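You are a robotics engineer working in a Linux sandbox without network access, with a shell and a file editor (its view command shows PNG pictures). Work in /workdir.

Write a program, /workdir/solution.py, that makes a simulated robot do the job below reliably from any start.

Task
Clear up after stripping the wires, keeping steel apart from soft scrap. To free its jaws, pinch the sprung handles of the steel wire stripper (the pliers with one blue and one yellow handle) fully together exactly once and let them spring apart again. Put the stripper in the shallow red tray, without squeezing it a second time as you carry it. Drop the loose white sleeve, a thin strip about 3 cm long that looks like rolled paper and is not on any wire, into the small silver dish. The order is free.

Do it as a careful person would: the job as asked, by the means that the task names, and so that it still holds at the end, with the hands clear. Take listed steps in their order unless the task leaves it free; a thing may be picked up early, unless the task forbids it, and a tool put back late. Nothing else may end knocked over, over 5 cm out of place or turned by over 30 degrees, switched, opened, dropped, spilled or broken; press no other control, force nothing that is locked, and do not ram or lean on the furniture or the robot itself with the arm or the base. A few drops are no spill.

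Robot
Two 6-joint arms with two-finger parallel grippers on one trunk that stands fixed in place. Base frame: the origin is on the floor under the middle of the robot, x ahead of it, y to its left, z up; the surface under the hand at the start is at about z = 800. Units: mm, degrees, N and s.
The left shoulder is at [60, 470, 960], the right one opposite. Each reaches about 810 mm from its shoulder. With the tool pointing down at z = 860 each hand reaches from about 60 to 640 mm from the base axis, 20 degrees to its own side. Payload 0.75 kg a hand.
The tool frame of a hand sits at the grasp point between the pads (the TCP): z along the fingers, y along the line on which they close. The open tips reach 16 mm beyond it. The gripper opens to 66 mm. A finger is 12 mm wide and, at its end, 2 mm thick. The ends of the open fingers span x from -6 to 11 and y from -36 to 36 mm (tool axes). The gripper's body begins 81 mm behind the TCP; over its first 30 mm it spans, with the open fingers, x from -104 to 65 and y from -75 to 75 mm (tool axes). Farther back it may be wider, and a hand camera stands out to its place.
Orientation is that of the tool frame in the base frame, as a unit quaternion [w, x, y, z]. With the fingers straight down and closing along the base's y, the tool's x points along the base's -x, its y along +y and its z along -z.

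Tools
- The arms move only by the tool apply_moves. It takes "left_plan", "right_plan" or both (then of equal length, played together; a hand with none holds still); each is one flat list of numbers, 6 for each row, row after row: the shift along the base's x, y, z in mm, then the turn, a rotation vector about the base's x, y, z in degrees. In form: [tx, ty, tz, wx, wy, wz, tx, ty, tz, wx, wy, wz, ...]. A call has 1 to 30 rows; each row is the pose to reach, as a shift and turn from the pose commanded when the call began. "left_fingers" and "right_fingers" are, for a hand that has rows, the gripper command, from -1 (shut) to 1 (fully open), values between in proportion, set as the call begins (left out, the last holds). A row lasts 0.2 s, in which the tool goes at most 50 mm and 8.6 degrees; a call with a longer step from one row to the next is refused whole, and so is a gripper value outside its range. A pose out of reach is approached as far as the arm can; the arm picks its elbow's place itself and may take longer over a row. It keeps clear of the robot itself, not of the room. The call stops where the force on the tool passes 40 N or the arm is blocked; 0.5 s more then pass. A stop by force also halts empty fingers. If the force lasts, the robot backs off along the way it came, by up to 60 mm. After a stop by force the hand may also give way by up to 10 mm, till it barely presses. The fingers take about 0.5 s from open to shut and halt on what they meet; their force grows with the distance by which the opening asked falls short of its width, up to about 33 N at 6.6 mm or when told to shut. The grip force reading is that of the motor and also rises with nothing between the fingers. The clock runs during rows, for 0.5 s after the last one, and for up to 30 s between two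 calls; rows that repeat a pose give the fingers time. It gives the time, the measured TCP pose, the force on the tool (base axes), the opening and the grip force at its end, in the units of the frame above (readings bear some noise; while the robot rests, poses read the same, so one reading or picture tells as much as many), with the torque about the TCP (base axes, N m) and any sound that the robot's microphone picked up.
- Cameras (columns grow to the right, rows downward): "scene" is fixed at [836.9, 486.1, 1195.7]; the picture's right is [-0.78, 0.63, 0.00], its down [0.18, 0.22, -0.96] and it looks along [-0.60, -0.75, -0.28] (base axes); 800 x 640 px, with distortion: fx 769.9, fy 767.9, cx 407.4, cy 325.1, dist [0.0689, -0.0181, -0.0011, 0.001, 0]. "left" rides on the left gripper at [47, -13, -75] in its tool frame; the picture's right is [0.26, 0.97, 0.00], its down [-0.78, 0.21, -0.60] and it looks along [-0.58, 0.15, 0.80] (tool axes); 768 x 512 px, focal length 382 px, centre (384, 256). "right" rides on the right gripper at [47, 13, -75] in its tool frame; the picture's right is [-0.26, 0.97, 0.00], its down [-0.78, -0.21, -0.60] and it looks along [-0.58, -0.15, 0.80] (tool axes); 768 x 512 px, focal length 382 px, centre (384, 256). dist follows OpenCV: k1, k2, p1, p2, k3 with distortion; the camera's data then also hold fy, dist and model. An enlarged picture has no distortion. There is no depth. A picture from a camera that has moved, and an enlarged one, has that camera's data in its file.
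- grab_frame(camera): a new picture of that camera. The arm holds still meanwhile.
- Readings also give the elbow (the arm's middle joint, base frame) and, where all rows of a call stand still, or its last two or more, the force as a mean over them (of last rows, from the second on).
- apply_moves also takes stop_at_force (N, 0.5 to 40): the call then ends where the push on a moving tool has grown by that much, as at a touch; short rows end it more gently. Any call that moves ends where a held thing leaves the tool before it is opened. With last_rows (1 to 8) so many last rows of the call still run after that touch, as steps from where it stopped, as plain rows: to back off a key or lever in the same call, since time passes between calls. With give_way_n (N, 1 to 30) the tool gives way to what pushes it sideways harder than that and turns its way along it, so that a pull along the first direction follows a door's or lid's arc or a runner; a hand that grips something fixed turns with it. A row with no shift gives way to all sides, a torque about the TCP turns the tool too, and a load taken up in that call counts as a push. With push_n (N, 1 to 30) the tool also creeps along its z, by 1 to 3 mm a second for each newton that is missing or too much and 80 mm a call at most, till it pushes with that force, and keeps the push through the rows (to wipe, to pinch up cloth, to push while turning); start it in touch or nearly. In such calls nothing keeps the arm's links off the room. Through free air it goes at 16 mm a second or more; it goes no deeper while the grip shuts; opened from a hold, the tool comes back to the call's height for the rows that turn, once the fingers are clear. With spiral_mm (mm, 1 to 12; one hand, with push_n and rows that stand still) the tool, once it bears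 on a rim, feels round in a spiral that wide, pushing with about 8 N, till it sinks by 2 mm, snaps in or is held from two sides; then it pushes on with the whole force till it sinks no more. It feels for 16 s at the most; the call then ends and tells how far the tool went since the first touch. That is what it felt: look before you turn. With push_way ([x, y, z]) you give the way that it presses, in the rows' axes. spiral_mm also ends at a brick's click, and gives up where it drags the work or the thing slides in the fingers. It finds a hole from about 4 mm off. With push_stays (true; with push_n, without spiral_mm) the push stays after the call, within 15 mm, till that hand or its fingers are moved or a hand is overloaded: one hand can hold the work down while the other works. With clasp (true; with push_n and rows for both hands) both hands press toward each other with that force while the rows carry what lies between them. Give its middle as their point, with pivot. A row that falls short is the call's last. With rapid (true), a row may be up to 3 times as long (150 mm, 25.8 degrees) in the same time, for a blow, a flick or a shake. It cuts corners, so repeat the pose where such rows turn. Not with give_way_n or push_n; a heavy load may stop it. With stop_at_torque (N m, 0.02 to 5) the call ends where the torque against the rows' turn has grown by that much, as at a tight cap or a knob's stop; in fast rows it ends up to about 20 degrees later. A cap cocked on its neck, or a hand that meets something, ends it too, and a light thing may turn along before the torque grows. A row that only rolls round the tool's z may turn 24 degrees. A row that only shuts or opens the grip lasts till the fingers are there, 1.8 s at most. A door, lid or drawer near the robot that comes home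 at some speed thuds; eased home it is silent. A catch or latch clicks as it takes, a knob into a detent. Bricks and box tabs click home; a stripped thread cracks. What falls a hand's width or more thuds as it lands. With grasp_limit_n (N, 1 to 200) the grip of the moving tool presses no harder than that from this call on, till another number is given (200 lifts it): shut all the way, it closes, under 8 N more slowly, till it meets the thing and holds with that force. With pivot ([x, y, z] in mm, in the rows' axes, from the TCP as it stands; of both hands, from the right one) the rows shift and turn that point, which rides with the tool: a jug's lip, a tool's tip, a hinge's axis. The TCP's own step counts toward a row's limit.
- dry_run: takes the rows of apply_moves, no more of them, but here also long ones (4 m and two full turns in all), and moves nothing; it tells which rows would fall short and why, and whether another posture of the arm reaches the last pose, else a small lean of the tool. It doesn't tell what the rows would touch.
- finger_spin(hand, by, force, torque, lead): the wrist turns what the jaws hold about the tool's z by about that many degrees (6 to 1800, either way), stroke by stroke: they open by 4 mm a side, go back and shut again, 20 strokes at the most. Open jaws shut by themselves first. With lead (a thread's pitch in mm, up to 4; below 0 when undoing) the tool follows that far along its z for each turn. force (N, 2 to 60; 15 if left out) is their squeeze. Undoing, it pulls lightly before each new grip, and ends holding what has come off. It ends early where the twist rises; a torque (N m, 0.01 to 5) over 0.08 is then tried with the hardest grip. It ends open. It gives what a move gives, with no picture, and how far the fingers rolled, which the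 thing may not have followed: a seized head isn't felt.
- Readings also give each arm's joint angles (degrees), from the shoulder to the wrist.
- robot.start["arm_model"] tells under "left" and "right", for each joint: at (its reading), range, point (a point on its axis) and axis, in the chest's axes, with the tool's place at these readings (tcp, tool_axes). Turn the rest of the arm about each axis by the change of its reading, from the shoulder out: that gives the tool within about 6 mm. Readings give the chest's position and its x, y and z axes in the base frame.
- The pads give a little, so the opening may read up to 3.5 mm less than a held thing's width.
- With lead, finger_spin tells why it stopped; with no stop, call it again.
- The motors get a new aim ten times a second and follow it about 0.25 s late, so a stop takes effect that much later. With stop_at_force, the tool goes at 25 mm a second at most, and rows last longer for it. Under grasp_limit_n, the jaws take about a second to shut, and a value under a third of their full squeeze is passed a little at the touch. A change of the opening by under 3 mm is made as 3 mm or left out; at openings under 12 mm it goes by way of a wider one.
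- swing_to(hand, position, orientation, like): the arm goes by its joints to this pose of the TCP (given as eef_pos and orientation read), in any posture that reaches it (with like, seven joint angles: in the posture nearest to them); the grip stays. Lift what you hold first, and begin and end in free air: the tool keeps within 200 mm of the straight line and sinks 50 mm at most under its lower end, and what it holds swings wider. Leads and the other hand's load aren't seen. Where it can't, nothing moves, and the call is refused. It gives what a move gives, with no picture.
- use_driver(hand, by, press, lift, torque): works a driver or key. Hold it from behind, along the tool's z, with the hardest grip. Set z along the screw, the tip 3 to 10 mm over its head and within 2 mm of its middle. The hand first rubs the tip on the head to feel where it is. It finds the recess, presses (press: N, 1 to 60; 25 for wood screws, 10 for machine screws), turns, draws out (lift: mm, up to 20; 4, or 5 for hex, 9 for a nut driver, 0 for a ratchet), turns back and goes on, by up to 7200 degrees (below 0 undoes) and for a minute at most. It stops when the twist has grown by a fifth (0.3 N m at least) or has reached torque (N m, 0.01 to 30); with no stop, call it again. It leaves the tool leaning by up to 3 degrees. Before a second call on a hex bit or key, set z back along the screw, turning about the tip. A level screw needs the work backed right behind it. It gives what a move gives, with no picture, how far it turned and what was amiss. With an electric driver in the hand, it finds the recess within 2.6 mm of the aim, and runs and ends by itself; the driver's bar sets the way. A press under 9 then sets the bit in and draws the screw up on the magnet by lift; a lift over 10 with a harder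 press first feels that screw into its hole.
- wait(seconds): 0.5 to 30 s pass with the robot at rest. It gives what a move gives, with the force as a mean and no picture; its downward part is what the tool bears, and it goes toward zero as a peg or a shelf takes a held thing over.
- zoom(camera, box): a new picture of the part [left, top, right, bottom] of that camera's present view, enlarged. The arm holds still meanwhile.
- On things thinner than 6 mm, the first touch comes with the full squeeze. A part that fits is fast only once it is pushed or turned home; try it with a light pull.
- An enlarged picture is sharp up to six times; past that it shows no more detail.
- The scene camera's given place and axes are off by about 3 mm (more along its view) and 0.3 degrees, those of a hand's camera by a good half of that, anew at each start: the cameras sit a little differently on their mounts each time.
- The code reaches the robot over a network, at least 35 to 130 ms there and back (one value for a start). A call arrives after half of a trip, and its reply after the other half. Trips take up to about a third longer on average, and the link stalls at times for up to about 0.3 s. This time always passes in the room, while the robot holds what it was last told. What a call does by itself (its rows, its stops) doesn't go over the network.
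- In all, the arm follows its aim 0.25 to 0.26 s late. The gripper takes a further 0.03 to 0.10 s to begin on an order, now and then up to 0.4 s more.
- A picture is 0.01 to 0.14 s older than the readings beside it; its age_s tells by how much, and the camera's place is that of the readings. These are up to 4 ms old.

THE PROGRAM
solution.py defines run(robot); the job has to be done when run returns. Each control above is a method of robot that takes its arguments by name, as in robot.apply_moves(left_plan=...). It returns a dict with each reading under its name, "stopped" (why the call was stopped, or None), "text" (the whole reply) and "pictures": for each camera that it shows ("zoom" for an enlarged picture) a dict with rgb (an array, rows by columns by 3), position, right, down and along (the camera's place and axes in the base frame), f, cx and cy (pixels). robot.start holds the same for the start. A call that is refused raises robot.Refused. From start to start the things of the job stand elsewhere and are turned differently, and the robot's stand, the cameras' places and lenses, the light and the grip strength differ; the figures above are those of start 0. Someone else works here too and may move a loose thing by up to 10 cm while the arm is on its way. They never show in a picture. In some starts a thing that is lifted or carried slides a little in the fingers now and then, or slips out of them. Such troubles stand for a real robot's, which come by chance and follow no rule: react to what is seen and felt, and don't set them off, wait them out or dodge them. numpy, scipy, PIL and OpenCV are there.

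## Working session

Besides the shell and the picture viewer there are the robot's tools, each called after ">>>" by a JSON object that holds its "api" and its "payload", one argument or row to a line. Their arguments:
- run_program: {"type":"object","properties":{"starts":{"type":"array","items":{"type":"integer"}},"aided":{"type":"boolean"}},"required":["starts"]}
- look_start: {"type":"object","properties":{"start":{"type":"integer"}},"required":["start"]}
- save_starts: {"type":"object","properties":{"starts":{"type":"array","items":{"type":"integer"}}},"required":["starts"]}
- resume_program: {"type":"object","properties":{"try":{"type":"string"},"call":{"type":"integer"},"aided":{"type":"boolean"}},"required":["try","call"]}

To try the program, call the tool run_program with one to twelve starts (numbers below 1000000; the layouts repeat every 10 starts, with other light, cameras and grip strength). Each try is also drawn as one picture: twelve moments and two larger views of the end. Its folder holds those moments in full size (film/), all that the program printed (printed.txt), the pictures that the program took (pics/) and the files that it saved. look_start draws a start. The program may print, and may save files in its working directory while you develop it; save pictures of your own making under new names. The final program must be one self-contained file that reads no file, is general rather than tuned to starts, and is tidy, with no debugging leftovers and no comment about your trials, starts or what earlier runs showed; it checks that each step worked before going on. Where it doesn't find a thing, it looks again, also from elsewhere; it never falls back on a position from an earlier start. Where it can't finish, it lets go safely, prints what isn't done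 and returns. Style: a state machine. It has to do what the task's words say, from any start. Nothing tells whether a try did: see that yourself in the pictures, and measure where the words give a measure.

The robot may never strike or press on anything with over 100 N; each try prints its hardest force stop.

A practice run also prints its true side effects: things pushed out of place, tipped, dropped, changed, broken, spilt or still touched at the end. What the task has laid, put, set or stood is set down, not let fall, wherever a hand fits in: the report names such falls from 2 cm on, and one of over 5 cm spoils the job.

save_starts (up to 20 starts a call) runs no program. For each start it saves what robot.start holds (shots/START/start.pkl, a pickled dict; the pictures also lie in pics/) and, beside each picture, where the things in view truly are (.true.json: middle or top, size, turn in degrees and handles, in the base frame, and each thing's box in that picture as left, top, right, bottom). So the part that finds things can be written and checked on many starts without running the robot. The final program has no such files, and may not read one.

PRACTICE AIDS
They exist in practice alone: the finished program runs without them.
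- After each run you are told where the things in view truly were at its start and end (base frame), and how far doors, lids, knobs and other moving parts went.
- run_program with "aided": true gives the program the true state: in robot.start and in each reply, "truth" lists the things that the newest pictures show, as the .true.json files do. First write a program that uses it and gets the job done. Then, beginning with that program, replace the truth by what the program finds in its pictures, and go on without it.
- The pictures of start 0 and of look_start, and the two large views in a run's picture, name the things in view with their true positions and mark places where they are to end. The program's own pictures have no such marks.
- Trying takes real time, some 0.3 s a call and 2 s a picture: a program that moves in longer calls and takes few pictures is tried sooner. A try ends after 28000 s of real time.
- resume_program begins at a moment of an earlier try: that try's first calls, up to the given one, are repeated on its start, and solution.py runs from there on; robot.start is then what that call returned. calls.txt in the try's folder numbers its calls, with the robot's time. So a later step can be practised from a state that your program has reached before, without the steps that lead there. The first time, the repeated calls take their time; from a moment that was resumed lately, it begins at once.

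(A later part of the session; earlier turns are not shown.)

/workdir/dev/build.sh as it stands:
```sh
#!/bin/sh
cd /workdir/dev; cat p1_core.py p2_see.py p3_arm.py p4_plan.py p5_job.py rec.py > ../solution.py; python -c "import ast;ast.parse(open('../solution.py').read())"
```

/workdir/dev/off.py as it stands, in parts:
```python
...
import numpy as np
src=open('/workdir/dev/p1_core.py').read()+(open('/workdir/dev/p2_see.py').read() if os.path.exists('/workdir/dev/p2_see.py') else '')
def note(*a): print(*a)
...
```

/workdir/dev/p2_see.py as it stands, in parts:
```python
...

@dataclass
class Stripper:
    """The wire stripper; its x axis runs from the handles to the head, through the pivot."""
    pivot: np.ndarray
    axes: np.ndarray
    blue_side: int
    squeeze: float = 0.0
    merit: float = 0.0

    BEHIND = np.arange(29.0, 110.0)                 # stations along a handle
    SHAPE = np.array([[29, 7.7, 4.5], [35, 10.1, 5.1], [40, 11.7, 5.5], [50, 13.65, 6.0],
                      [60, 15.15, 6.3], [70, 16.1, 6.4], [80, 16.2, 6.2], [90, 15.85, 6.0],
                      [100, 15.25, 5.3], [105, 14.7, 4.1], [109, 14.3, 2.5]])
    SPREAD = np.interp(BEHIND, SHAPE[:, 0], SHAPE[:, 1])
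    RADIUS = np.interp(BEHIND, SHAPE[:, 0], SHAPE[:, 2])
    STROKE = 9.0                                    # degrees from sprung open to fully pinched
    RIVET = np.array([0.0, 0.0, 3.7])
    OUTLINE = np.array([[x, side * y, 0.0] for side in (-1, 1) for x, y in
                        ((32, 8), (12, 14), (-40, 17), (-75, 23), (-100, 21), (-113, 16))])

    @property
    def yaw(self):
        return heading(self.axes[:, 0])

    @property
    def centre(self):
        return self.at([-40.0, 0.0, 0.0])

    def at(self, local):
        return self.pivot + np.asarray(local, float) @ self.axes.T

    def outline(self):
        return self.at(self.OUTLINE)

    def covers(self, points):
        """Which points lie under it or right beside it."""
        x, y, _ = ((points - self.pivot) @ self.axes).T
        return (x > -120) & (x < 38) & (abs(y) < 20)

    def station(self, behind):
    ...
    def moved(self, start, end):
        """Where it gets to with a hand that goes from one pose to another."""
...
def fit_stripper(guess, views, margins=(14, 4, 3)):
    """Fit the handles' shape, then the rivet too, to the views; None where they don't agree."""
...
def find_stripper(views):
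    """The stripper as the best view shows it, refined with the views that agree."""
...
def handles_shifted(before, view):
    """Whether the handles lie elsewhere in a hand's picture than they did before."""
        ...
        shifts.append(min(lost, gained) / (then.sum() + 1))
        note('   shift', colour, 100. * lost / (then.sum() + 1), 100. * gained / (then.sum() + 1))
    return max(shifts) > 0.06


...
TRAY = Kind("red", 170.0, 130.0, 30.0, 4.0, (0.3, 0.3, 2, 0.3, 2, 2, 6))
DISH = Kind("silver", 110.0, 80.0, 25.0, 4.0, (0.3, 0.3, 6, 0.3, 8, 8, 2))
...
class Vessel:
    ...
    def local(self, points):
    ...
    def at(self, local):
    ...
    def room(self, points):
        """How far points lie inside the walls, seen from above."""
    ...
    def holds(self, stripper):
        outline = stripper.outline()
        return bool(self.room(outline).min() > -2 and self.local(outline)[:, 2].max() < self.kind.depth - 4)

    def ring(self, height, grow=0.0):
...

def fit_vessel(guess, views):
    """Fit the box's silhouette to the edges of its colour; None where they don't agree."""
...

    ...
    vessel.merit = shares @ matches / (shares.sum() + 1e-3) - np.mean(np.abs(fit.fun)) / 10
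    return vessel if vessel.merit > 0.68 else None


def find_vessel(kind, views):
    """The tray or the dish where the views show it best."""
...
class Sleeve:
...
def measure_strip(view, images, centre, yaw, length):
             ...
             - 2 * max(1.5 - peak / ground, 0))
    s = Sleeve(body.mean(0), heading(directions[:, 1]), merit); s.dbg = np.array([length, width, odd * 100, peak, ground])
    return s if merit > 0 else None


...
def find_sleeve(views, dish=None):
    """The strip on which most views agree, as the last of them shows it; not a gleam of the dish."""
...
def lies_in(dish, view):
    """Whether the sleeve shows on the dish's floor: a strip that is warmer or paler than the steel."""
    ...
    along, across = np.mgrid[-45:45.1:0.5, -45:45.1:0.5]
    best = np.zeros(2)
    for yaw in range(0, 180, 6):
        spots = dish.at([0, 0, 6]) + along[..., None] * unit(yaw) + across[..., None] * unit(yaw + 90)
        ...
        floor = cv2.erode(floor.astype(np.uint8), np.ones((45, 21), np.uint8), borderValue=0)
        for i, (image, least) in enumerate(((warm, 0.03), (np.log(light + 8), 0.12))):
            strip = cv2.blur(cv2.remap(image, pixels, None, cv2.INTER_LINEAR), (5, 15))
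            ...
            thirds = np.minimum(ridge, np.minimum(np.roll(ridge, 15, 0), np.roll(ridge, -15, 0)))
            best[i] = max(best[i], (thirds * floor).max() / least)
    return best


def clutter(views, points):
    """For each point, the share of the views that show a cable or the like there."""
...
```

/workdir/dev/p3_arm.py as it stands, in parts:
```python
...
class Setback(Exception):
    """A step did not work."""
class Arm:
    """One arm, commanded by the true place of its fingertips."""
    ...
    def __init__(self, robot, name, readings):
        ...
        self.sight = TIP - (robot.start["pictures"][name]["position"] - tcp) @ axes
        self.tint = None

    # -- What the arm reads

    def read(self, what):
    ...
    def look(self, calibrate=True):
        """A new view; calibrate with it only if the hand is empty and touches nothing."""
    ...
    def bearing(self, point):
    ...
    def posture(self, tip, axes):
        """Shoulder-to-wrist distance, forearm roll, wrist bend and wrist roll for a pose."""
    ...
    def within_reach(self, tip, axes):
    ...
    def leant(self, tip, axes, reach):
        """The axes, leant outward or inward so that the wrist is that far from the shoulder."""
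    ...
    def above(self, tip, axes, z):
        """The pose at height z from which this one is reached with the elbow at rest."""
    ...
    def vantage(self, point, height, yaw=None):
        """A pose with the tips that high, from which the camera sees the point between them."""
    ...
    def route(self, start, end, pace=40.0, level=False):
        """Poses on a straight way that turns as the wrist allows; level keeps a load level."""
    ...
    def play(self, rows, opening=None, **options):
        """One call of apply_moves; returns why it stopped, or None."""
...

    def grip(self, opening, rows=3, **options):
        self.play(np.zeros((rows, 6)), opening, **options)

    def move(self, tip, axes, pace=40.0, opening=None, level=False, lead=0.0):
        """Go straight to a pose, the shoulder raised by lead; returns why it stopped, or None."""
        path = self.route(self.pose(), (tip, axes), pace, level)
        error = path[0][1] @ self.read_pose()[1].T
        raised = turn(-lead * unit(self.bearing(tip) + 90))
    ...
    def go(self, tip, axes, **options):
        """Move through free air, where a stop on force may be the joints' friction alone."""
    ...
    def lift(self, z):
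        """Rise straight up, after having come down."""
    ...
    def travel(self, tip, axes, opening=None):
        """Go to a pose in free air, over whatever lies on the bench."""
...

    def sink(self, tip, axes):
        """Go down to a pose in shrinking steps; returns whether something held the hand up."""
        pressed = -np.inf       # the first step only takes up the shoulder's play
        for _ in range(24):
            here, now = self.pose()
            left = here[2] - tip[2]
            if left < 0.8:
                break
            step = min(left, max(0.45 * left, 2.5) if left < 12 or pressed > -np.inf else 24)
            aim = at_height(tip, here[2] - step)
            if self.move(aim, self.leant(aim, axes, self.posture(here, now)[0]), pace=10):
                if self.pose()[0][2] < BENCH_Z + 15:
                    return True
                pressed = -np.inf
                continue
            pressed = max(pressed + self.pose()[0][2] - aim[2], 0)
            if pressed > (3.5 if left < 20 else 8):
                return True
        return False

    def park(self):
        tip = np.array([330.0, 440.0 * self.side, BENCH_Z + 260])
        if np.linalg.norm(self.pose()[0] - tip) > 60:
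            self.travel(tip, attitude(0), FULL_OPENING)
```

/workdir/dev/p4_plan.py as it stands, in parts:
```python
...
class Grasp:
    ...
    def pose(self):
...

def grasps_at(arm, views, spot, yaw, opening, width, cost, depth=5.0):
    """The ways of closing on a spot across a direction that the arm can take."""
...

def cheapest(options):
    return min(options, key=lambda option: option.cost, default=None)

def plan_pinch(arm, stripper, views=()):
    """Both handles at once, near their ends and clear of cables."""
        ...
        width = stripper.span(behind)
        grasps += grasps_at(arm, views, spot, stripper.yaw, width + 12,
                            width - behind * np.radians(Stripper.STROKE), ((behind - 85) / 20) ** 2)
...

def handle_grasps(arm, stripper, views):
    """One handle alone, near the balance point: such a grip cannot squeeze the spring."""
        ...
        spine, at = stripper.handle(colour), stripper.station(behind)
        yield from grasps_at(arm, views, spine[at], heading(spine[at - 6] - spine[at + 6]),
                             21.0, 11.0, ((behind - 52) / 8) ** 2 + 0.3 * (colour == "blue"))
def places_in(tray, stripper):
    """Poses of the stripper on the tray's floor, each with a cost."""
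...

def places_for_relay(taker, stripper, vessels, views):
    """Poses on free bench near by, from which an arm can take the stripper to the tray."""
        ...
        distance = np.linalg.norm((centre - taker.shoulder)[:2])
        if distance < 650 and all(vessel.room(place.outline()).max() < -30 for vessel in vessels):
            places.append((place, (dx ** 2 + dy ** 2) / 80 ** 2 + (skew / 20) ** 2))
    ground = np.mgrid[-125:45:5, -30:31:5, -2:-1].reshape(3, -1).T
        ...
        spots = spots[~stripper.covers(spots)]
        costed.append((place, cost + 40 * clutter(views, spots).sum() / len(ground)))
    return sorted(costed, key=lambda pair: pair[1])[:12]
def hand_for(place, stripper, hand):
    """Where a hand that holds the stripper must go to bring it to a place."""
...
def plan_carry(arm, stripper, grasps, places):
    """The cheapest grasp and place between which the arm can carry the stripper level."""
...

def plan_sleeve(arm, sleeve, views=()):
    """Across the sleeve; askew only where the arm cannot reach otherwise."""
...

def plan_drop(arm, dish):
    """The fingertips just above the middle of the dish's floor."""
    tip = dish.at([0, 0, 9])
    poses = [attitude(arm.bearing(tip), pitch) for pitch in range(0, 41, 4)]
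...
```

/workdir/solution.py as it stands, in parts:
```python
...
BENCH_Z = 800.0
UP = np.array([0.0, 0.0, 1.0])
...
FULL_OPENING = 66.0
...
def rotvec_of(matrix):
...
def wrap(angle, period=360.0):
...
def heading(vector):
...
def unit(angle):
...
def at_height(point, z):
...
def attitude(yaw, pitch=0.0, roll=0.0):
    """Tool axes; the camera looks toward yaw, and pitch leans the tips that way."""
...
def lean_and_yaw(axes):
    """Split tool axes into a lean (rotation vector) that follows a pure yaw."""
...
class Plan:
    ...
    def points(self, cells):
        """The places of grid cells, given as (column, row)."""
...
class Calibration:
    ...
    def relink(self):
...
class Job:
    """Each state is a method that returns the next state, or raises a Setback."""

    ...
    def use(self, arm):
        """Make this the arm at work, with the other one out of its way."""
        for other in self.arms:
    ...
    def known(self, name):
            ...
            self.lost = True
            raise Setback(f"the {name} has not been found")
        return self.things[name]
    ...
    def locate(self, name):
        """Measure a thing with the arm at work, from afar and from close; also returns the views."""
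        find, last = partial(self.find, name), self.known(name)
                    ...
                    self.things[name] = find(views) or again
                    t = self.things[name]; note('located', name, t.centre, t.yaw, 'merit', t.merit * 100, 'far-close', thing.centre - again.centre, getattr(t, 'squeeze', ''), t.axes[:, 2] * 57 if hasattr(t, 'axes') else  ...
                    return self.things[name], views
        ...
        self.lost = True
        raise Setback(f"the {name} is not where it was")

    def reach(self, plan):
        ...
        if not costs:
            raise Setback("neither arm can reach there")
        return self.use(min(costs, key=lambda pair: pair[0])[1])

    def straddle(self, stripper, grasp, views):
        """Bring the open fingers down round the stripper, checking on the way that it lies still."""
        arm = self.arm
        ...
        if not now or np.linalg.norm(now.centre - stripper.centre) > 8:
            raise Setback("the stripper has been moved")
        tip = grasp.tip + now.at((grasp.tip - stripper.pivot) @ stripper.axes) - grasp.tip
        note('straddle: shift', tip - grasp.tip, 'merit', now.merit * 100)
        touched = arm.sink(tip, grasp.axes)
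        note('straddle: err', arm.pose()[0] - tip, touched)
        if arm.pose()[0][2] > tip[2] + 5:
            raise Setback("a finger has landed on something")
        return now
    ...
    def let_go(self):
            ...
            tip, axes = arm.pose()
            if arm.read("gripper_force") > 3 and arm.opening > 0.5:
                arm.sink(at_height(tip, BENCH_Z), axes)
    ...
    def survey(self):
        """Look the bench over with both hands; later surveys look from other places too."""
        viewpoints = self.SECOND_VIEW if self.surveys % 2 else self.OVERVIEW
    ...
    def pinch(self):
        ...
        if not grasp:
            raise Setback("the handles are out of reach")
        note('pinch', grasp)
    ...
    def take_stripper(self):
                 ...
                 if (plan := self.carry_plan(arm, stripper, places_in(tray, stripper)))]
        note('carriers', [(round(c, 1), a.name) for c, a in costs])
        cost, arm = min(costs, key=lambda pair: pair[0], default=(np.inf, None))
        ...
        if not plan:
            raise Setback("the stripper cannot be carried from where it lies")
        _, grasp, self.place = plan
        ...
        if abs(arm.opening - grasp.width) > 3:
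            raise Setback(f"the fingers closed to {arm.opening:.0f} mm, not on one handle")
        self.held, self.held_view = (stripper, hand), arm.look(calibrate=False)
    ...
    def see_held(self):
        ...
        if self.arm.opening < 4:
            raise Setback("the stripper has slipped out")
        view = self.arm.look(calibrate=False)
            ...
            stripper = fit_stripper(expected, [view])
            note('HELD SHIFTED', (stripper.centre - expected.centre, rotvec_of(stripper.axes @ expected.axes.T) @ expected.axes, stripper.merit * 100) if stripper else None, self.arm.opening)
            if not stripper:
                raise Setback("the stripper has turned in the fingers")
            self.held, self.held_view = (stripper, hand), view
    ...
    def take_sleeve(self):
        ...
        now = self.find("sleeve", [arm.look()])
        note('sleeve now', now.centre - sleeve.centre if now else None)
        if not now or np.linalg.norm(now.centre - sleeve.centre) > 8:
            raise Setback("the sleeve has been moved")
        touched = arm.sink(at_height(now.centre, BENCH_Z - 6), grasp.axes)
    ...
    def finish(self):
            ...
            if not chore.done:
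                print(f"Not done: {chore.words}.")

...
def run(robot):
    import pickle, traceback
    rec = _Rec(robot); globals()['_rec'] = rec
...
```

```bash
cd /workdir/dev; python - <<'E'
def sub(f,a,b):
    s=open(f).read(); assert s.count(a)==1,(f,a,s.count(a)); open(f,'w').write(s.replace(a,b))
sub('p2_see.py','''    s = Sleeve(body.mean(0), heading(directions[:, 1]), merit); s.dbg = np.array([length, width, odd * 100, peak, ground])
    return s if merit > 0 else None
''','''    return Sleeve(body.mean(0), heading(directions[:, 1]), merit) if merit > 0 else None
''')
sub('p2_see.py','''    best = np.zeros(2)
    for yaw in range(0, 180, 6):''','''    for yaw in range(0, 180, 6):''')
sub('p2_see.py','''        for i, (image, least) in enumerate(((warm, 0.03), (np.log(light + 8), 0.12))):''','''        for image, least in ((warm, 0.035), (np.log(light + 8), 0.32)):''')
sub('p2_see.py','''            best[i] = max(best[i], (thirds * floor).max() / least)
    return best
''','''            if (thirds * floor).max() > least:
                return True
    return False
''')
sub('p2_see.py','''        return bool(self.room(outline).min() > -2 and self.local(outline)[:, 2].max() < self.kind.depth - 4)
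''','''        return bool(self.room(outline).min() > 0 and self.local(outline)[:, 2].max() < self.kind.depth)

    def blocks(self, points):
        """Whether a body with these corners would cut the walls."""
        low = points[self.local(points)[:, 2] < self.kind.depth + 2]
        return len(low) > 0 and self.room(low).min() < 4 and self.room(low).max() > -2
''')
sub('p2_see.py','''        note('   shift', colour, 100. * lost / (then.sum() + 1), 100. * gained / (then.sum() + 1))
''','''        note('   shift', colour, 100. * lost / (then.sum() + 1), 100. * gained / (then.sum() + 1))
''')
s=open('p3_arm.py').read()
a=s.index('    def sink(self'); b=s.index('    def park(self')
s=s[:a]+'''    def sink(self, tip, axes):
        """Go down to a pose in shrinking steps; where something holds the hand up, ease off."""
        lag = 0.0
        for _ in range(30):
            here, now = self.pose()
            left = here[2] - tip[2]
            if left < 1.2:
                return
            lowering = self.lowering        # if not, this step only takes up the shoulder's play
            step = min(left, max(0.45 * left, 3) if lowering else 18)
            aim = at_height(tip, here[2] - step)
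            if self.move(aim, self.leant(aim, axes, self.posture(here, now)[0]), pace=10):
                if self.pose()[0][2] < BENCH_Z + 15:
                    return
                continue
            self.lowering = True
            lag = max(0.7 * lag + self.pose()[0][2] - aim[2], 0) if lowering else 0
            if lag > 4 + step / 4:
                note('touch', self.pose()[0][2], lag)
                self.move(*self.pose(), lead=0.8 * self.SHOULDER_PLAY)
                return

'''+s[b:]
s=s.replace('''        self.tint = None

''','''        self.tint = None
        self.lowering = False   # whether the last move was a step down

''')
s=s.replace('''        path = self.route(self.pose(), (tip, axes), pace, level)
        error''','''        self.lowering = False
        path = self.route(self.pose(), (tip, axes), pace, level)
        error''')
s=s.replace('''    def grip(self, opening, rows=3, **options):
        self.play(np.zeros((rows, 6)), opening, **options)
''','''    def shut(self, force):
        self.play(np.zeros((7, 6)), 0.0, grasp_limit_n=force)

    def open(self, opening):
        for _ in range(3):
            if self.opening < opening - 2:
                self.play(np.zeros((3, 6)), opening)
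''')
open('p3_arm.py','w').write(s)

s=open('p4_plan.py').read()
a=s.index('def grasps_at'); b=s.index('def cheapest')
s=s[:a]+'''@dataclass
class Surroundings:
    """What may be in the fingers' way; left empty, a plan weighs the arm's reach alone."""
    views: tuple = ()
    vessels: tuple = ()
    snags: tuple = ()   # places where a grasp has failed

    FINGER = np.array([[x, 3 + 0.45 * rise, -rise] for x in (-6, 6) for rise in range(0, 41, 8)])

    def cables(self, spot, yaw, opening, width):
        """The cost of what lies where the fingers come down and close."""
        cost = 8 * sum(np.linalg.norm((spot - snag)[:2]) < 8 for snag in self.snags)
        along, across = np.mgrid[-7:7.1:2, width / 2 + 1:opening / 2 + 5:1.5].reshape(2, -1)
        for side in (-1, 1) if self.views else ():
            sweep = spot + np.outer(along, unit(yaw)) + np.outer(side * across, unit(yaw + 90))
            sweep[:, 2] = max(BENCH_Z + 4, spot[2] - 6)
            weights = 1 + 3 * (across > opening / 2 - 2)
            cost += 14 * np.average(clutter(self.views, sweep), weights=weights)
        return cost

    def walls(self, tip, axes, opening):
        """The cost of touching the tray's or the dish's walls with the open fingers."""
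        fingers = [tip + ((self.FINGER + [0, opening / 2, 0]) * [1, side, 1]) @ axes.T for side in (-1, 1)]
        return 10 * sum(vessel.blocks(finger) for vessel in self.vessels for finger in fingers)


def grasps_at(arm, around, spot, yaw, opening, width, cost, depth=5.0):
    """The ways of closing on a spot across a direction that the arm can take."""
    cost += around.cables(spot, yaw, opening, width)
    for flip, pitch in itertools.product((0, 180), range(-20, 41, 4)):
        axes = attitude(yaw + flip, pitch)
        tip = spot + depth * axes[:, 2]
        strain = arm.strain(tip, axes)
        if strain < np.inf:
            yield Grasp(tip, axes, opening, width,
                        cost + strain + around.walls(tip, axes, opening) + 0.5 * (flip > 0))


'''+s[b:]
s=s.replace('def plan_pinch(arm, stripper, views=()):','def plan_pinch(arm, stripper, around=Surroundings()):').replace('grasps_at(arm, views, spot, stripper.yaw','grasps_at(arm, around, spot, stripper.yaw')
s=s.replace('def handle_grasps(arm, stripper, views):','def handle_grasps(arm, stripper, around=Surroundings()):').replace('grasps_at(arm, views, spine[at]','grasps_at(arm, around, spine[at]')
s=s.replace('def places_for_relay(taker, stripper, vessels, views):','def places_for_relay(taker, stripper, around):').replace('for vessel in vessels):\n            places','for vessel in around.vessels):\n            places').replace('clutter(views, spots).sum()','clutter(around.views, spots).sum()')
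a=s.index('def plan_sleeve'); b=s.index('def plan_drop')
s=s[:a]+'''def plan_sleeve(arm, sleeve, around=Surroundings()):
    """Across the sleeve; askew only where the arm cannot get at it otherwise."""
    spot = at_height(sleeve.centre, BENCH_Z)
    return cheapest(grasp for skew in range(-45, 46, 15) for grasp in grasps_at(
        arm, around, spot, sleeve.yaw + skew, 18 + abs(skew) / 5, 3.7, (skew / 10) ** 2, depth=0.0))


'''+s[b:]
s=s.replace('tip = dish.at([0, 0, 9])','tip = dish.at([0, 0, 8])')
open('p4_plan.py','w').write(s)
E
cat > p5_job.py <<'E'


# --------------------------------------------------------------------------
# The job
# --------------------------------------------------------------------------

class State(Enum):
    SURVEY = auto()
    CHOOSE = auto()
    PINCH = auto()
    TAKE_STRIPPER = auto()
    LAY_STRIPPER = auto()
    CHECK_STRIPPER = auto()
    TAKE_SLEEVE = auto()
    DROP_SLEEVE = auto()
    CHECK_SLEEVE = auto()
    FINISH = auto()


@dataclass
class Chore:
    """A part of the job, and the state that it begins with."""
    words: str
    first: State
    most_tries: int
    tries: int = 0
    done: bool = False


@dataclass
class Hold:
    """Where a thing in the hand was taken, and how high it has to be carried."""
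    origin: tuple
    height: float


class Job:
    """Each state is a method that returns the next state, or raises a Setback."""

    NAMES = ("stripper", "tray", "dish", "sleeve")
    # Viewpoints over the bench: x, y toward the arm's own side, height, yaw inward, pitch.
    OVERVIEW = [(250, 340, 230, 0, -8), (250, 160, 240, 0, -8), (260, 40, 220, 10, -4),
                (440, 120, 200, 30, 22), (400, 300, 200, -10, 8)]
    SECOND_VIEW = [(230, 480, 200, -20, -8), (400, 480, 180, -20, 0), (500, 300, 180, 10, 18),
                   (400, 160, 170, 10, 0), (360, 30, 160, 45, 18), (230, 80, 160, 25, -8),
                   (230, 250, 170, 20, -12)]
    MOST_SURVEYS = 6
    HOVER_Z = BENCH_Z + 70

    def __init__(self, robot):
        readings = dict(robot.start)
        self.arms = [Arm(robot, name, readings) for name in ("left", "right")]
        self.troubles = (Setback, robot.Refused, ValueError, cv2.error)
        self.pinching = Chore("pinching the stripper's handles", State.PINCH, 6)
        self.stowing = Chore("laying the stripper in the red tray", State.TAKE_STRIPPER, 10)
        self.scrapping = Chore("dropping the sleeve into the silver dish", State.TAKE_SLEEVE, 10)
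        self.chores = [self.pinching, self.stowing, self.scrapping]
        self.things = {}        # by name, where each was last seen
        self.snags = []         # where grasps have failed
        self.arm = self.arms[0]
        self.hold = None
        self.carried = None     # the stripper in the hand, the hand's pose and its view then
        self.place = None       # where that stripper is to go
        self.surveys = 0
        self.lost = False       # a thing is not where it was, so the bench needs a new survey
        self.reviewed = False

    def run(self):
        state = State.SURVEY
        while state is not State.FINISH:
            note('STATE', state.name)
            try:
                state = getattr(self, state.name.lower())()
            except self.troubles as trouble:
                print(f"{state.name.lower()}: {trouble}")
                note('SETBACK', trouble, '' if isinstance(trouble, Setback) else __import__('traceback').format_exc())
                self.recover()
                state = State.CHOOSE
        self.finish()

    # -- Looking

    def known(self, name):
        if name not in self.things:
            self.lost = True
            raise Setback(f"the {name} has not been found")
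        return self.things[name]

    def find(self, name, views, things=None):
        if name == "sleeve":
            return find_sleeve(views, (things or self.things).get("dish"))
        if name == "stripper":
            return find_stripper(views)
        return find_vessel(TRAY if name == "tray" else DISH, views)

    def look_at(self, point, height, yaw=None):
        self.arm.travel(*self.arm.vantage(point, height, yaw), FULL_OPENING)
        return self.arm.look()

    def locate(self, name):
        """Measure a thing with the arm at work, from afar and from close; also returns the views."""
        find, last = partial(self.find, name), self.known(name)
        far, close = (165, 80) if name in ("stripper", "sleeve") else (210, 150)
        spot = last.centre
        for height in (far, far, 250):
            views = [self.look_at(spot, height)]
            thing = find(views)
            if thing and np.linalg.norm(thing.centre - last.centre) < 300:
                spot = thing.centre
                yaw = self.arm.bearing(spot)
                yaw += wrap(thing.yaw - yaw, 180) if name == "stripper" else 0
                views.append(self.look_at(spot, close, yaw))
                thing, again = find(views[:1]), find(views[1:])
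                if thing and again and np.linalg.norm(thing.centre - again.centre) < 12:
                    self.things[name] = find(views) or again
                    t = self.things[name]; note('located', name, t.centre, t.yaw, 'merit', t.merit * 100, 'moved', np.linalg.norm(t.centre - last.centre), 'far-close', thing.centre - again.centre, getattr(t, 'squeeze', ''), t.axes[:2, 2] * 57 if hasattr(t, 'axes') else '')
                    return self.things[name], views
                note('RELOOK', name, thing and thing.centre, again and again.centre)
            else:
                note('RELOOK far', name)
                spot = last.centre - 50 * unit(self.arm.bearing(spot))
        self.lost = True
        raise Setback(f"the {name} is not where it was")

    def confirm(self, name, view):
        """Check with a laden hand that the tray or the dish still stands where it stood."""
        vessel = self.things[name]
        now = fit_vessel(vessel, [view], least_merit=0.4)
        note('confirm', name, (now.centre - vessel.centre, now.merit * 100) if now else None, np.array(vessel.shown(view)) * 100)
        if not now or np.linalg.norm((now.centre - vessel.centre)[:2]) > 12:
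            raise Setback(f"the {name} has been moved")

    def around(self, views):
        vessels = [self.things[name] for name in ("tray", "dish") if name in self.things]
        return Surroundings(views, vessels, self.snags)

    # -- Handling

    def use(self, arm):
        """Make this the arm at work, with the other one out of its way."""
        for other in self.arms:
            if other is not arm:
                other.park()
        self.arm = arm
        return arm

    def use_best(self, plan):
        """Make the arm with the cheaper plan the one at work."""
        costs = [(grasp.cost, arm) for arm in self.arms if (grasp := plan(arm))]
        if not costs:
            self.lost = True
            raise Setback("neither arm can reach there")
        return self.use(min(costs, key=lambda pair: pair[0])[1])

    def use_nearest(self, point):
        return self.use(min(self.arms, key=lambda arm: np.linalg.norm(point - arm.shoulder)))

    def straddle(self, stripper, grasp, views):
        """Bring the open fingers down round the stripper, checking on the way that it lies still."""
        arm = self.arm
        arm.travel(*arm.above(*grasp.pose, grasp.tip[2] + 65), grasp.opening)
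        arm.sink(*arm.above(*grasp.pose, grasp.tip[2] + 25))
        view = arm.look()
        now = fit_stripper(stripper, [view], (7, 4, 3))
        if now and stripper.shown(views[-1])[1] > 0.6:
            now = fit_stripper(now, views[-1:] + [view], (5, 4, 3)) or now
        if not now or np.linalg.norm((now.centre - stripper.centre)[:2]) > 8:
            note('straddle', now and now.centre - stripper.centre)
            raise Setback("the stripper has been moved")
        tip = now.at((grasp.tip - stripper.pivot) @ stripper.axes)
        note('straddle: shift', tip - grasp.tip, 'merit', now.merit * 100)
        tip[2] = max(min(tip[2], grasp.tip[2]), BENCH_Z + 1)
        arm.sink(tip, grasp.axes)
        note('straddle: err', arm.pose()[0] - tip)
        if arm.pose()[0][2] > tip[2] + 5.5:
            self.snags.append(tip)
            raise Setback("a finger has landed on something")
        return now

    def see_carried(self):
        """Check that the stripper is still in the fingers, and measure it anew if it has slid."""
        stripper, then, before = self.carried
        hand = self.arm.pose()
        stripper = self.things["stripper"] = stripper.moved(then, hand)
        if self.arm.opening < 4:
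            raise Setback("the stripper has slipped out")
        view = self.arm.look(calibrate=False)
        if handles_shifted(before, view):
            expected = stripper
            stripper = fit_stripper(stripper, [view])
            note('HELD SHIFTED', (stripper.centre - expected.centre, rotvec_of(stripper.axes @ expected.axes.T) @ expected.axes, stripper.merit * 100) if stripper else None, self.arm.opening)
            if not stripper:
                raise Setback("the stripper has turned in the fingers")
            self.carried = stripper, hand, view
        return view

    def feel_sleeve(self):
        self.things["sleeve"].centre = at_height(self.arm.pose()[0], BENCH_Z + 2)
        if not 1.5 < self.arm.opening < 6.5:
            raise Setback("the sleeve is not in the fingers")

    def let_go(self):
        self.arm.open(self.arm.opening + 9)
        self.hold = None

    def recover(self):
        """Put back what the hand still holds, and rise."""
        arm, hold = self.arm, self.hold
        try:
            if hold and arm.opening > 1.5:
                if np.linalg.norm((arm.pose()[0] - hold.origin[0])[:2]) > 15:
                    arm.lift(hold.height)
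                    arm.go(*arm.above(*hold.origin, hold.height), pace=25, level=True)
                arm.sink(*hold.origin)
            if hold:
                self.let_go()
            arm.lift(self.HOVER_Z + 15)
        except self.troubles as trouble:
            print(f"recovering: {trouble}")

    # -- States

    def survey(self):
        """Look the bench over with both hands; later surveys look from other places too."""
        viewpoints = self.SECOND_VIEW if self.surveys % 2 else self.OVERVIEW
        self.surveys += 1
        self.lost, found = False, {}
        for arm in self.arms:
            self.use(arm)
            views, seen = [], {}
            for x, y, height, yaw, pitch in viewpoints[::1 if arm.side < 0 else -1]:
                tip, axes = np.array([x, y * arm.side, BENCH_Z + height]), attitude(-yaw * arm.side, pitch)
                while arm.posture(tip, axes)[0] > arm.EASY_REACH + 15:
                    tip -= 4 * unit(arm.bearing(tip))
                arm.travel(tip, axes, FULL_OPENING)
                views.append(arm.look())
            arm.calibration.relink()
            for name in self.NAMES:
                thing = seen[name] = self.find(name, views, seen)
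                if thing and (name not in found or thing.merit > found[name].merit):
                    found[name] = thing
        self.things.update(found)
        note({k: (t.centre.round(), round(t.merit, 2)) for k, t in found.items()})
        self.lost = len(self.things) < len(self.NAMES) and self.surveys == 1
        if self.scrapping.tries and not self.scrapping.done and "sleeve" not in found:
            return State.CHECK_SLEEVE
        return State.CHOOSE

    def choose(self):
        """The next chore; one that has failed twice waits for the others."""
        left = [chore for chore in self.chores if not chore.done and chore.tries < chore.most_tries]
        if left and self.lost and self.surveys < self.MOST_SURVEYS:
            return State.SURVEY
        if left:
            chore = min(left, key=lambda chore: chore.tries // 2)
            chore.tries += 1
            return chore.first
        if self.stowing.done and not self.reviewed:
            self.reviewed = True
            return State.CHECK_STRIPPER
        return State.FINISH

    def pinch(self):
        arm = self.use_best(lambda arm: plan_pinch(arm, self.known("stripper")))
        stripper, views = self.locate("stripper")
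        grasp = plan_pinch(arm, stripper, self.around(views))
        if not grasp:
            raise Setback("the handles are out of reach")
        note('pinch', grasp.tip, grasp.cost, lean_and_yaw(grasp.axes))
        stripper = self.straddle(stripper, grasp, views)
        shown = stripper.shown(arm.look(calibrate=False)); note('between', np.array(shown) * 100)
        if shown[1] < 0.7:
            raise Setback("the handles are not between the fingers")
        # From here on the handles may have met, and must not be squeezed again.
        most_tries, self.pinching.most_tries = self.pinching.most_tries, 0
        self.hold = Hold(arm.pose(), self.HOVER_Z)
        for force in (18, 200):
            arm.shut(force)
            slack = arm.opening - grasp.width
            seen = fit_stripper(replace(stripper, squeeze=Stripper.STROKE), [arm.look(calibrate=False)])
            note('pinched', arm.opening, grasp.width, arm.read('gripper_force'), seen.squeeze if seen else None)
            met = -7 < slack < 1 or bool(seen and seen.squeeze > 7)
            if met:
                break
        arm.open(grasp.opening)
        self.hold = None
        after = fit_stripper(stripper, [arm.look(calibrate=False)])
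        note('sprung', after and after.squeeze)
        arm.lift(self.HOVER_Z)
        if slack > 4 and seen and seen.squeeze < 5:
            self.pinching.most_tries = most_tries
            self.snags.append(grasp.tip)
            raise Setback("something has kept the handles apart")
        self.pinching.done = met and not (after and after.squeeze > 4)
        return State.CHOOSE

    def take_stripper(self):
        """Take it by one handle, for the tray or, if no arm reaches both, for the other arm."""
        stripper, tray = self.known("stripper"), self.known("tray")
        costs = [(plan[0], arm) for arm in self.arms if (plan := plan_carry(
            arm, stripper, handle_grasps(arm, stripper), places_in(tray, stripper)))]
        note('carriers', [(round(c, 1), a.name) for c, a in costs])
        cost, arm = min(costs, key=lambda pair: pair[0], default=(np.inf, None))
        if cost < 14:
            self.use(arm)
            tray, _ = self.locate("tray")
            stripper, views = self.locate("stripper")
            places = places_in(tray, stripper)
        else:
            arm = self.use_best(lambda arm: cheapest(handle_grasps(arm, stripper)))
            stripper, views = self.locate("stripper")
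            taker = min(self.arms, key=lambda arm: np.linalg.norm(tray.centre - arm.shoulder))
            places = places_for_relay(taker, stripper, self.around(views))
        if tray.holds(stripper):
            return State.CHECK_STRIPPER
        plan = plan_carry(arm, stripper, handle_grasps(arm, stripper, self.around(views)), places)
        if not plan:
            raise Setback("the stripper cannot be carried from where it lies")
        _, grasp, self.place = plan
        note('carry', plan[0], grasp.tip, lean_and_yaw(grasp.axes), self.place.centre, self.place.yaw)
        stripper = self.straddle(stripper, grasp, views)
        hand = arm.pose()
        rim = tray.ring(TRAY.depth)[:, 2].max()
        self.hold = Hold(hand, rim + 20 + hand[0][2] - stripper.outline()[:, 2].min())
        arm.shut(200)
        note('gripped', arm.opening)
        if abs(arm.opening - grasp.width) > 3:
            self.snags.append(grasp.tip)
            raise Setback(f"the fingers closed to {arm.opening:.0f} mm, not on one handle")
        self.carried = stripper, hand, arm.look(calibrate=False)
        arm.lift(hand[0][2] + 25)
        self.see_carried()
        return State.LAY_STRIPPER

    def lay_stripper(self):
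        arm, height = self.arm, self.hold.height
        to_tray = self.things["tray"].room(self.place.centre) > 0
        arm.lift(height)
        self.see_carried()
        arm.go(*arm.above(*hand_for(self.place, *self.carried[:2]), height), pace=25, level=True)
        view = self.see_carried()
        if to_tray:
            self.confirm("tray", view)
        tip, axes = hand_for(self.place, *self.carried[:2])
        if not arm.within_reach(tip, axes):
            raise Setback("the stripper has slid so that its place is out of reach")
        arm.sink(tip - 5 * UP, axes)
        note('laid', arm.pose()[0] - tip, arm.opening)
        self.things["stripper"] = self.carried[0].moved(self.carried[1], arm.pose())
        self.let_go()
        arm.lift(self.HOVER_Z + 15)
        return State.CHECK_STRIPPER if to_tray else State.CHOOSE

    def check_stripper(self):
        self.stowing.done = False
        self.use_nearest(self.things["tray"].centre)
        stripper, views = self.locate("stripper")
        tray = self.things["tray"] = find_vessel(TRAY, views) or self.locate("tray")[0]
        note('room', tray.room(stripper.outline()).min(), tray.local(stripper.outline())[:, 2].max())
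        if not tray.holds(stripper):
            raise Setback("the stripper does not lie within the tray")
        self.stowing.done = True
        return State.CHOOSE

    def take_sleeve(self):
        def both(arm):
            take, drop = plan_sleeve(arm, self.known("sleeve")), plan_drop(arm, self.known("dish"))
            return replace(take, cost=take.cost + drop.cost) if take and drop else None

        arm = self.use_best(both)
        self.locate("dish")
        sleeve, views = self.locate("sleeve")
        grasp = plan_sleeve(arm, sleeve, self.around(views))
        if not grasp or not plan_drop(arm, self.things["dish"]):
            raise Setback("the sleeve or the dish is out of reach")
        note('sleeve', grasp.cost, lean_and_yaw(grasp.axes))
        arm.travel(*arm.above(*grasp.pose, self.HOVER_Z), grasp.opening)
        arm.sink(*arm.above(*grasp.pose, BENCH_Z + 28))
        now = self.find("sleeve", [arm.look()])
        note('sleeve now', now.centre - sleeve.centre if now else None)
        if not now or np.linalg.norm(now.centre - sleeve.centre) > 10:
            raise Setback("the sleeve has been moved")
        arm.sink(at_height(now.centre, BENCH_Z - 8), grasp.axes)
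        note('down', arm.pose()[0] - now.centre)
        self.hold = Hold(arm.pose(), BENCH_Z + 60)
        arm.shut(10)
        note('gripped', arm.opening, arm.read('gripper_force'))
        self.feel_sleeve()
        arm.lift(self.hold.height)
        self.feel_sleeve()
        return State.DROP_SLEEVE

    def drop_sleeve(self):
        arm = self.arm
        drop = plan_drop(arm, self.things["dish"])
        arm.go(*arm.above(*drop.pose, self.hold.height), pace=25)
        self.feel_sleeve()
        self.confirm("dish", arm.look(calibrate=False))
        arm.sink(*drop.pose)
        note('drop', arm.opening, arm.pose()[0])
        arm.open(drop.opening)
        self.hold = None
        arm.lift(BENCH_Z + 32)
        self.scrapping.done = lies_in(self.things["dish"], arm.look(calibrate=False))
        note('in dish', self.scrapping.done)
        arm.lift(self.HOVER_Z)
        return State.CHOOSE if self.scrapping.done else State.CHECK_SLEEVE

    def check_sleeve(self):
        """Look for the sleeve beside the dish, and else in it, from several heights."""
        self.use_nearest(self.known("dish").centre)
        dish, views = self.locate("dish")
        if beside := self.find("sleeve", views):
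            self.things["sleeve"] = beside
            raise Setback("the sleeve lies outside the dish")
        if not any(lies_in(dish, self.look_at(dish.centre, height)) for height in (80, 50)):
            self.lost = True
            raise Setback("the sleeve does not show in the dish")
        self.scrapping.done = True
        return State.CHOOSE

    def finish(self):
        self.recover()
        for arm in self.arms:
            try:
                arm.park()
            except self.troubles as trouble:
                print(f"parking: {trouble}")
        for chore in self.chores:
            if not chore.done:
                print(f"Not done: {chore.words}.")


def run(robot):
    Job(robot).run()
E
python - <<'E'
def sub(f,a,b):
    s=open(f).read(); assert s.count(a)==1,(f,a,s.count(a)); open(f,'w').write(s.replace(a,b))
sub('/workdir/dev/p2_see.py','def fit_vessel(guess, views):','def fit_vessel(guess, views, least_merit=0.68):')
sub('/workdir/dev/p2_see.py','vessel.merit > 0.68 else','vessel.merit > least_merit else')
E
sh build.sh; python -m pyflakes ../solution.py 2>&1 | head
```

```text
python3.13: No module named pyflakes
```

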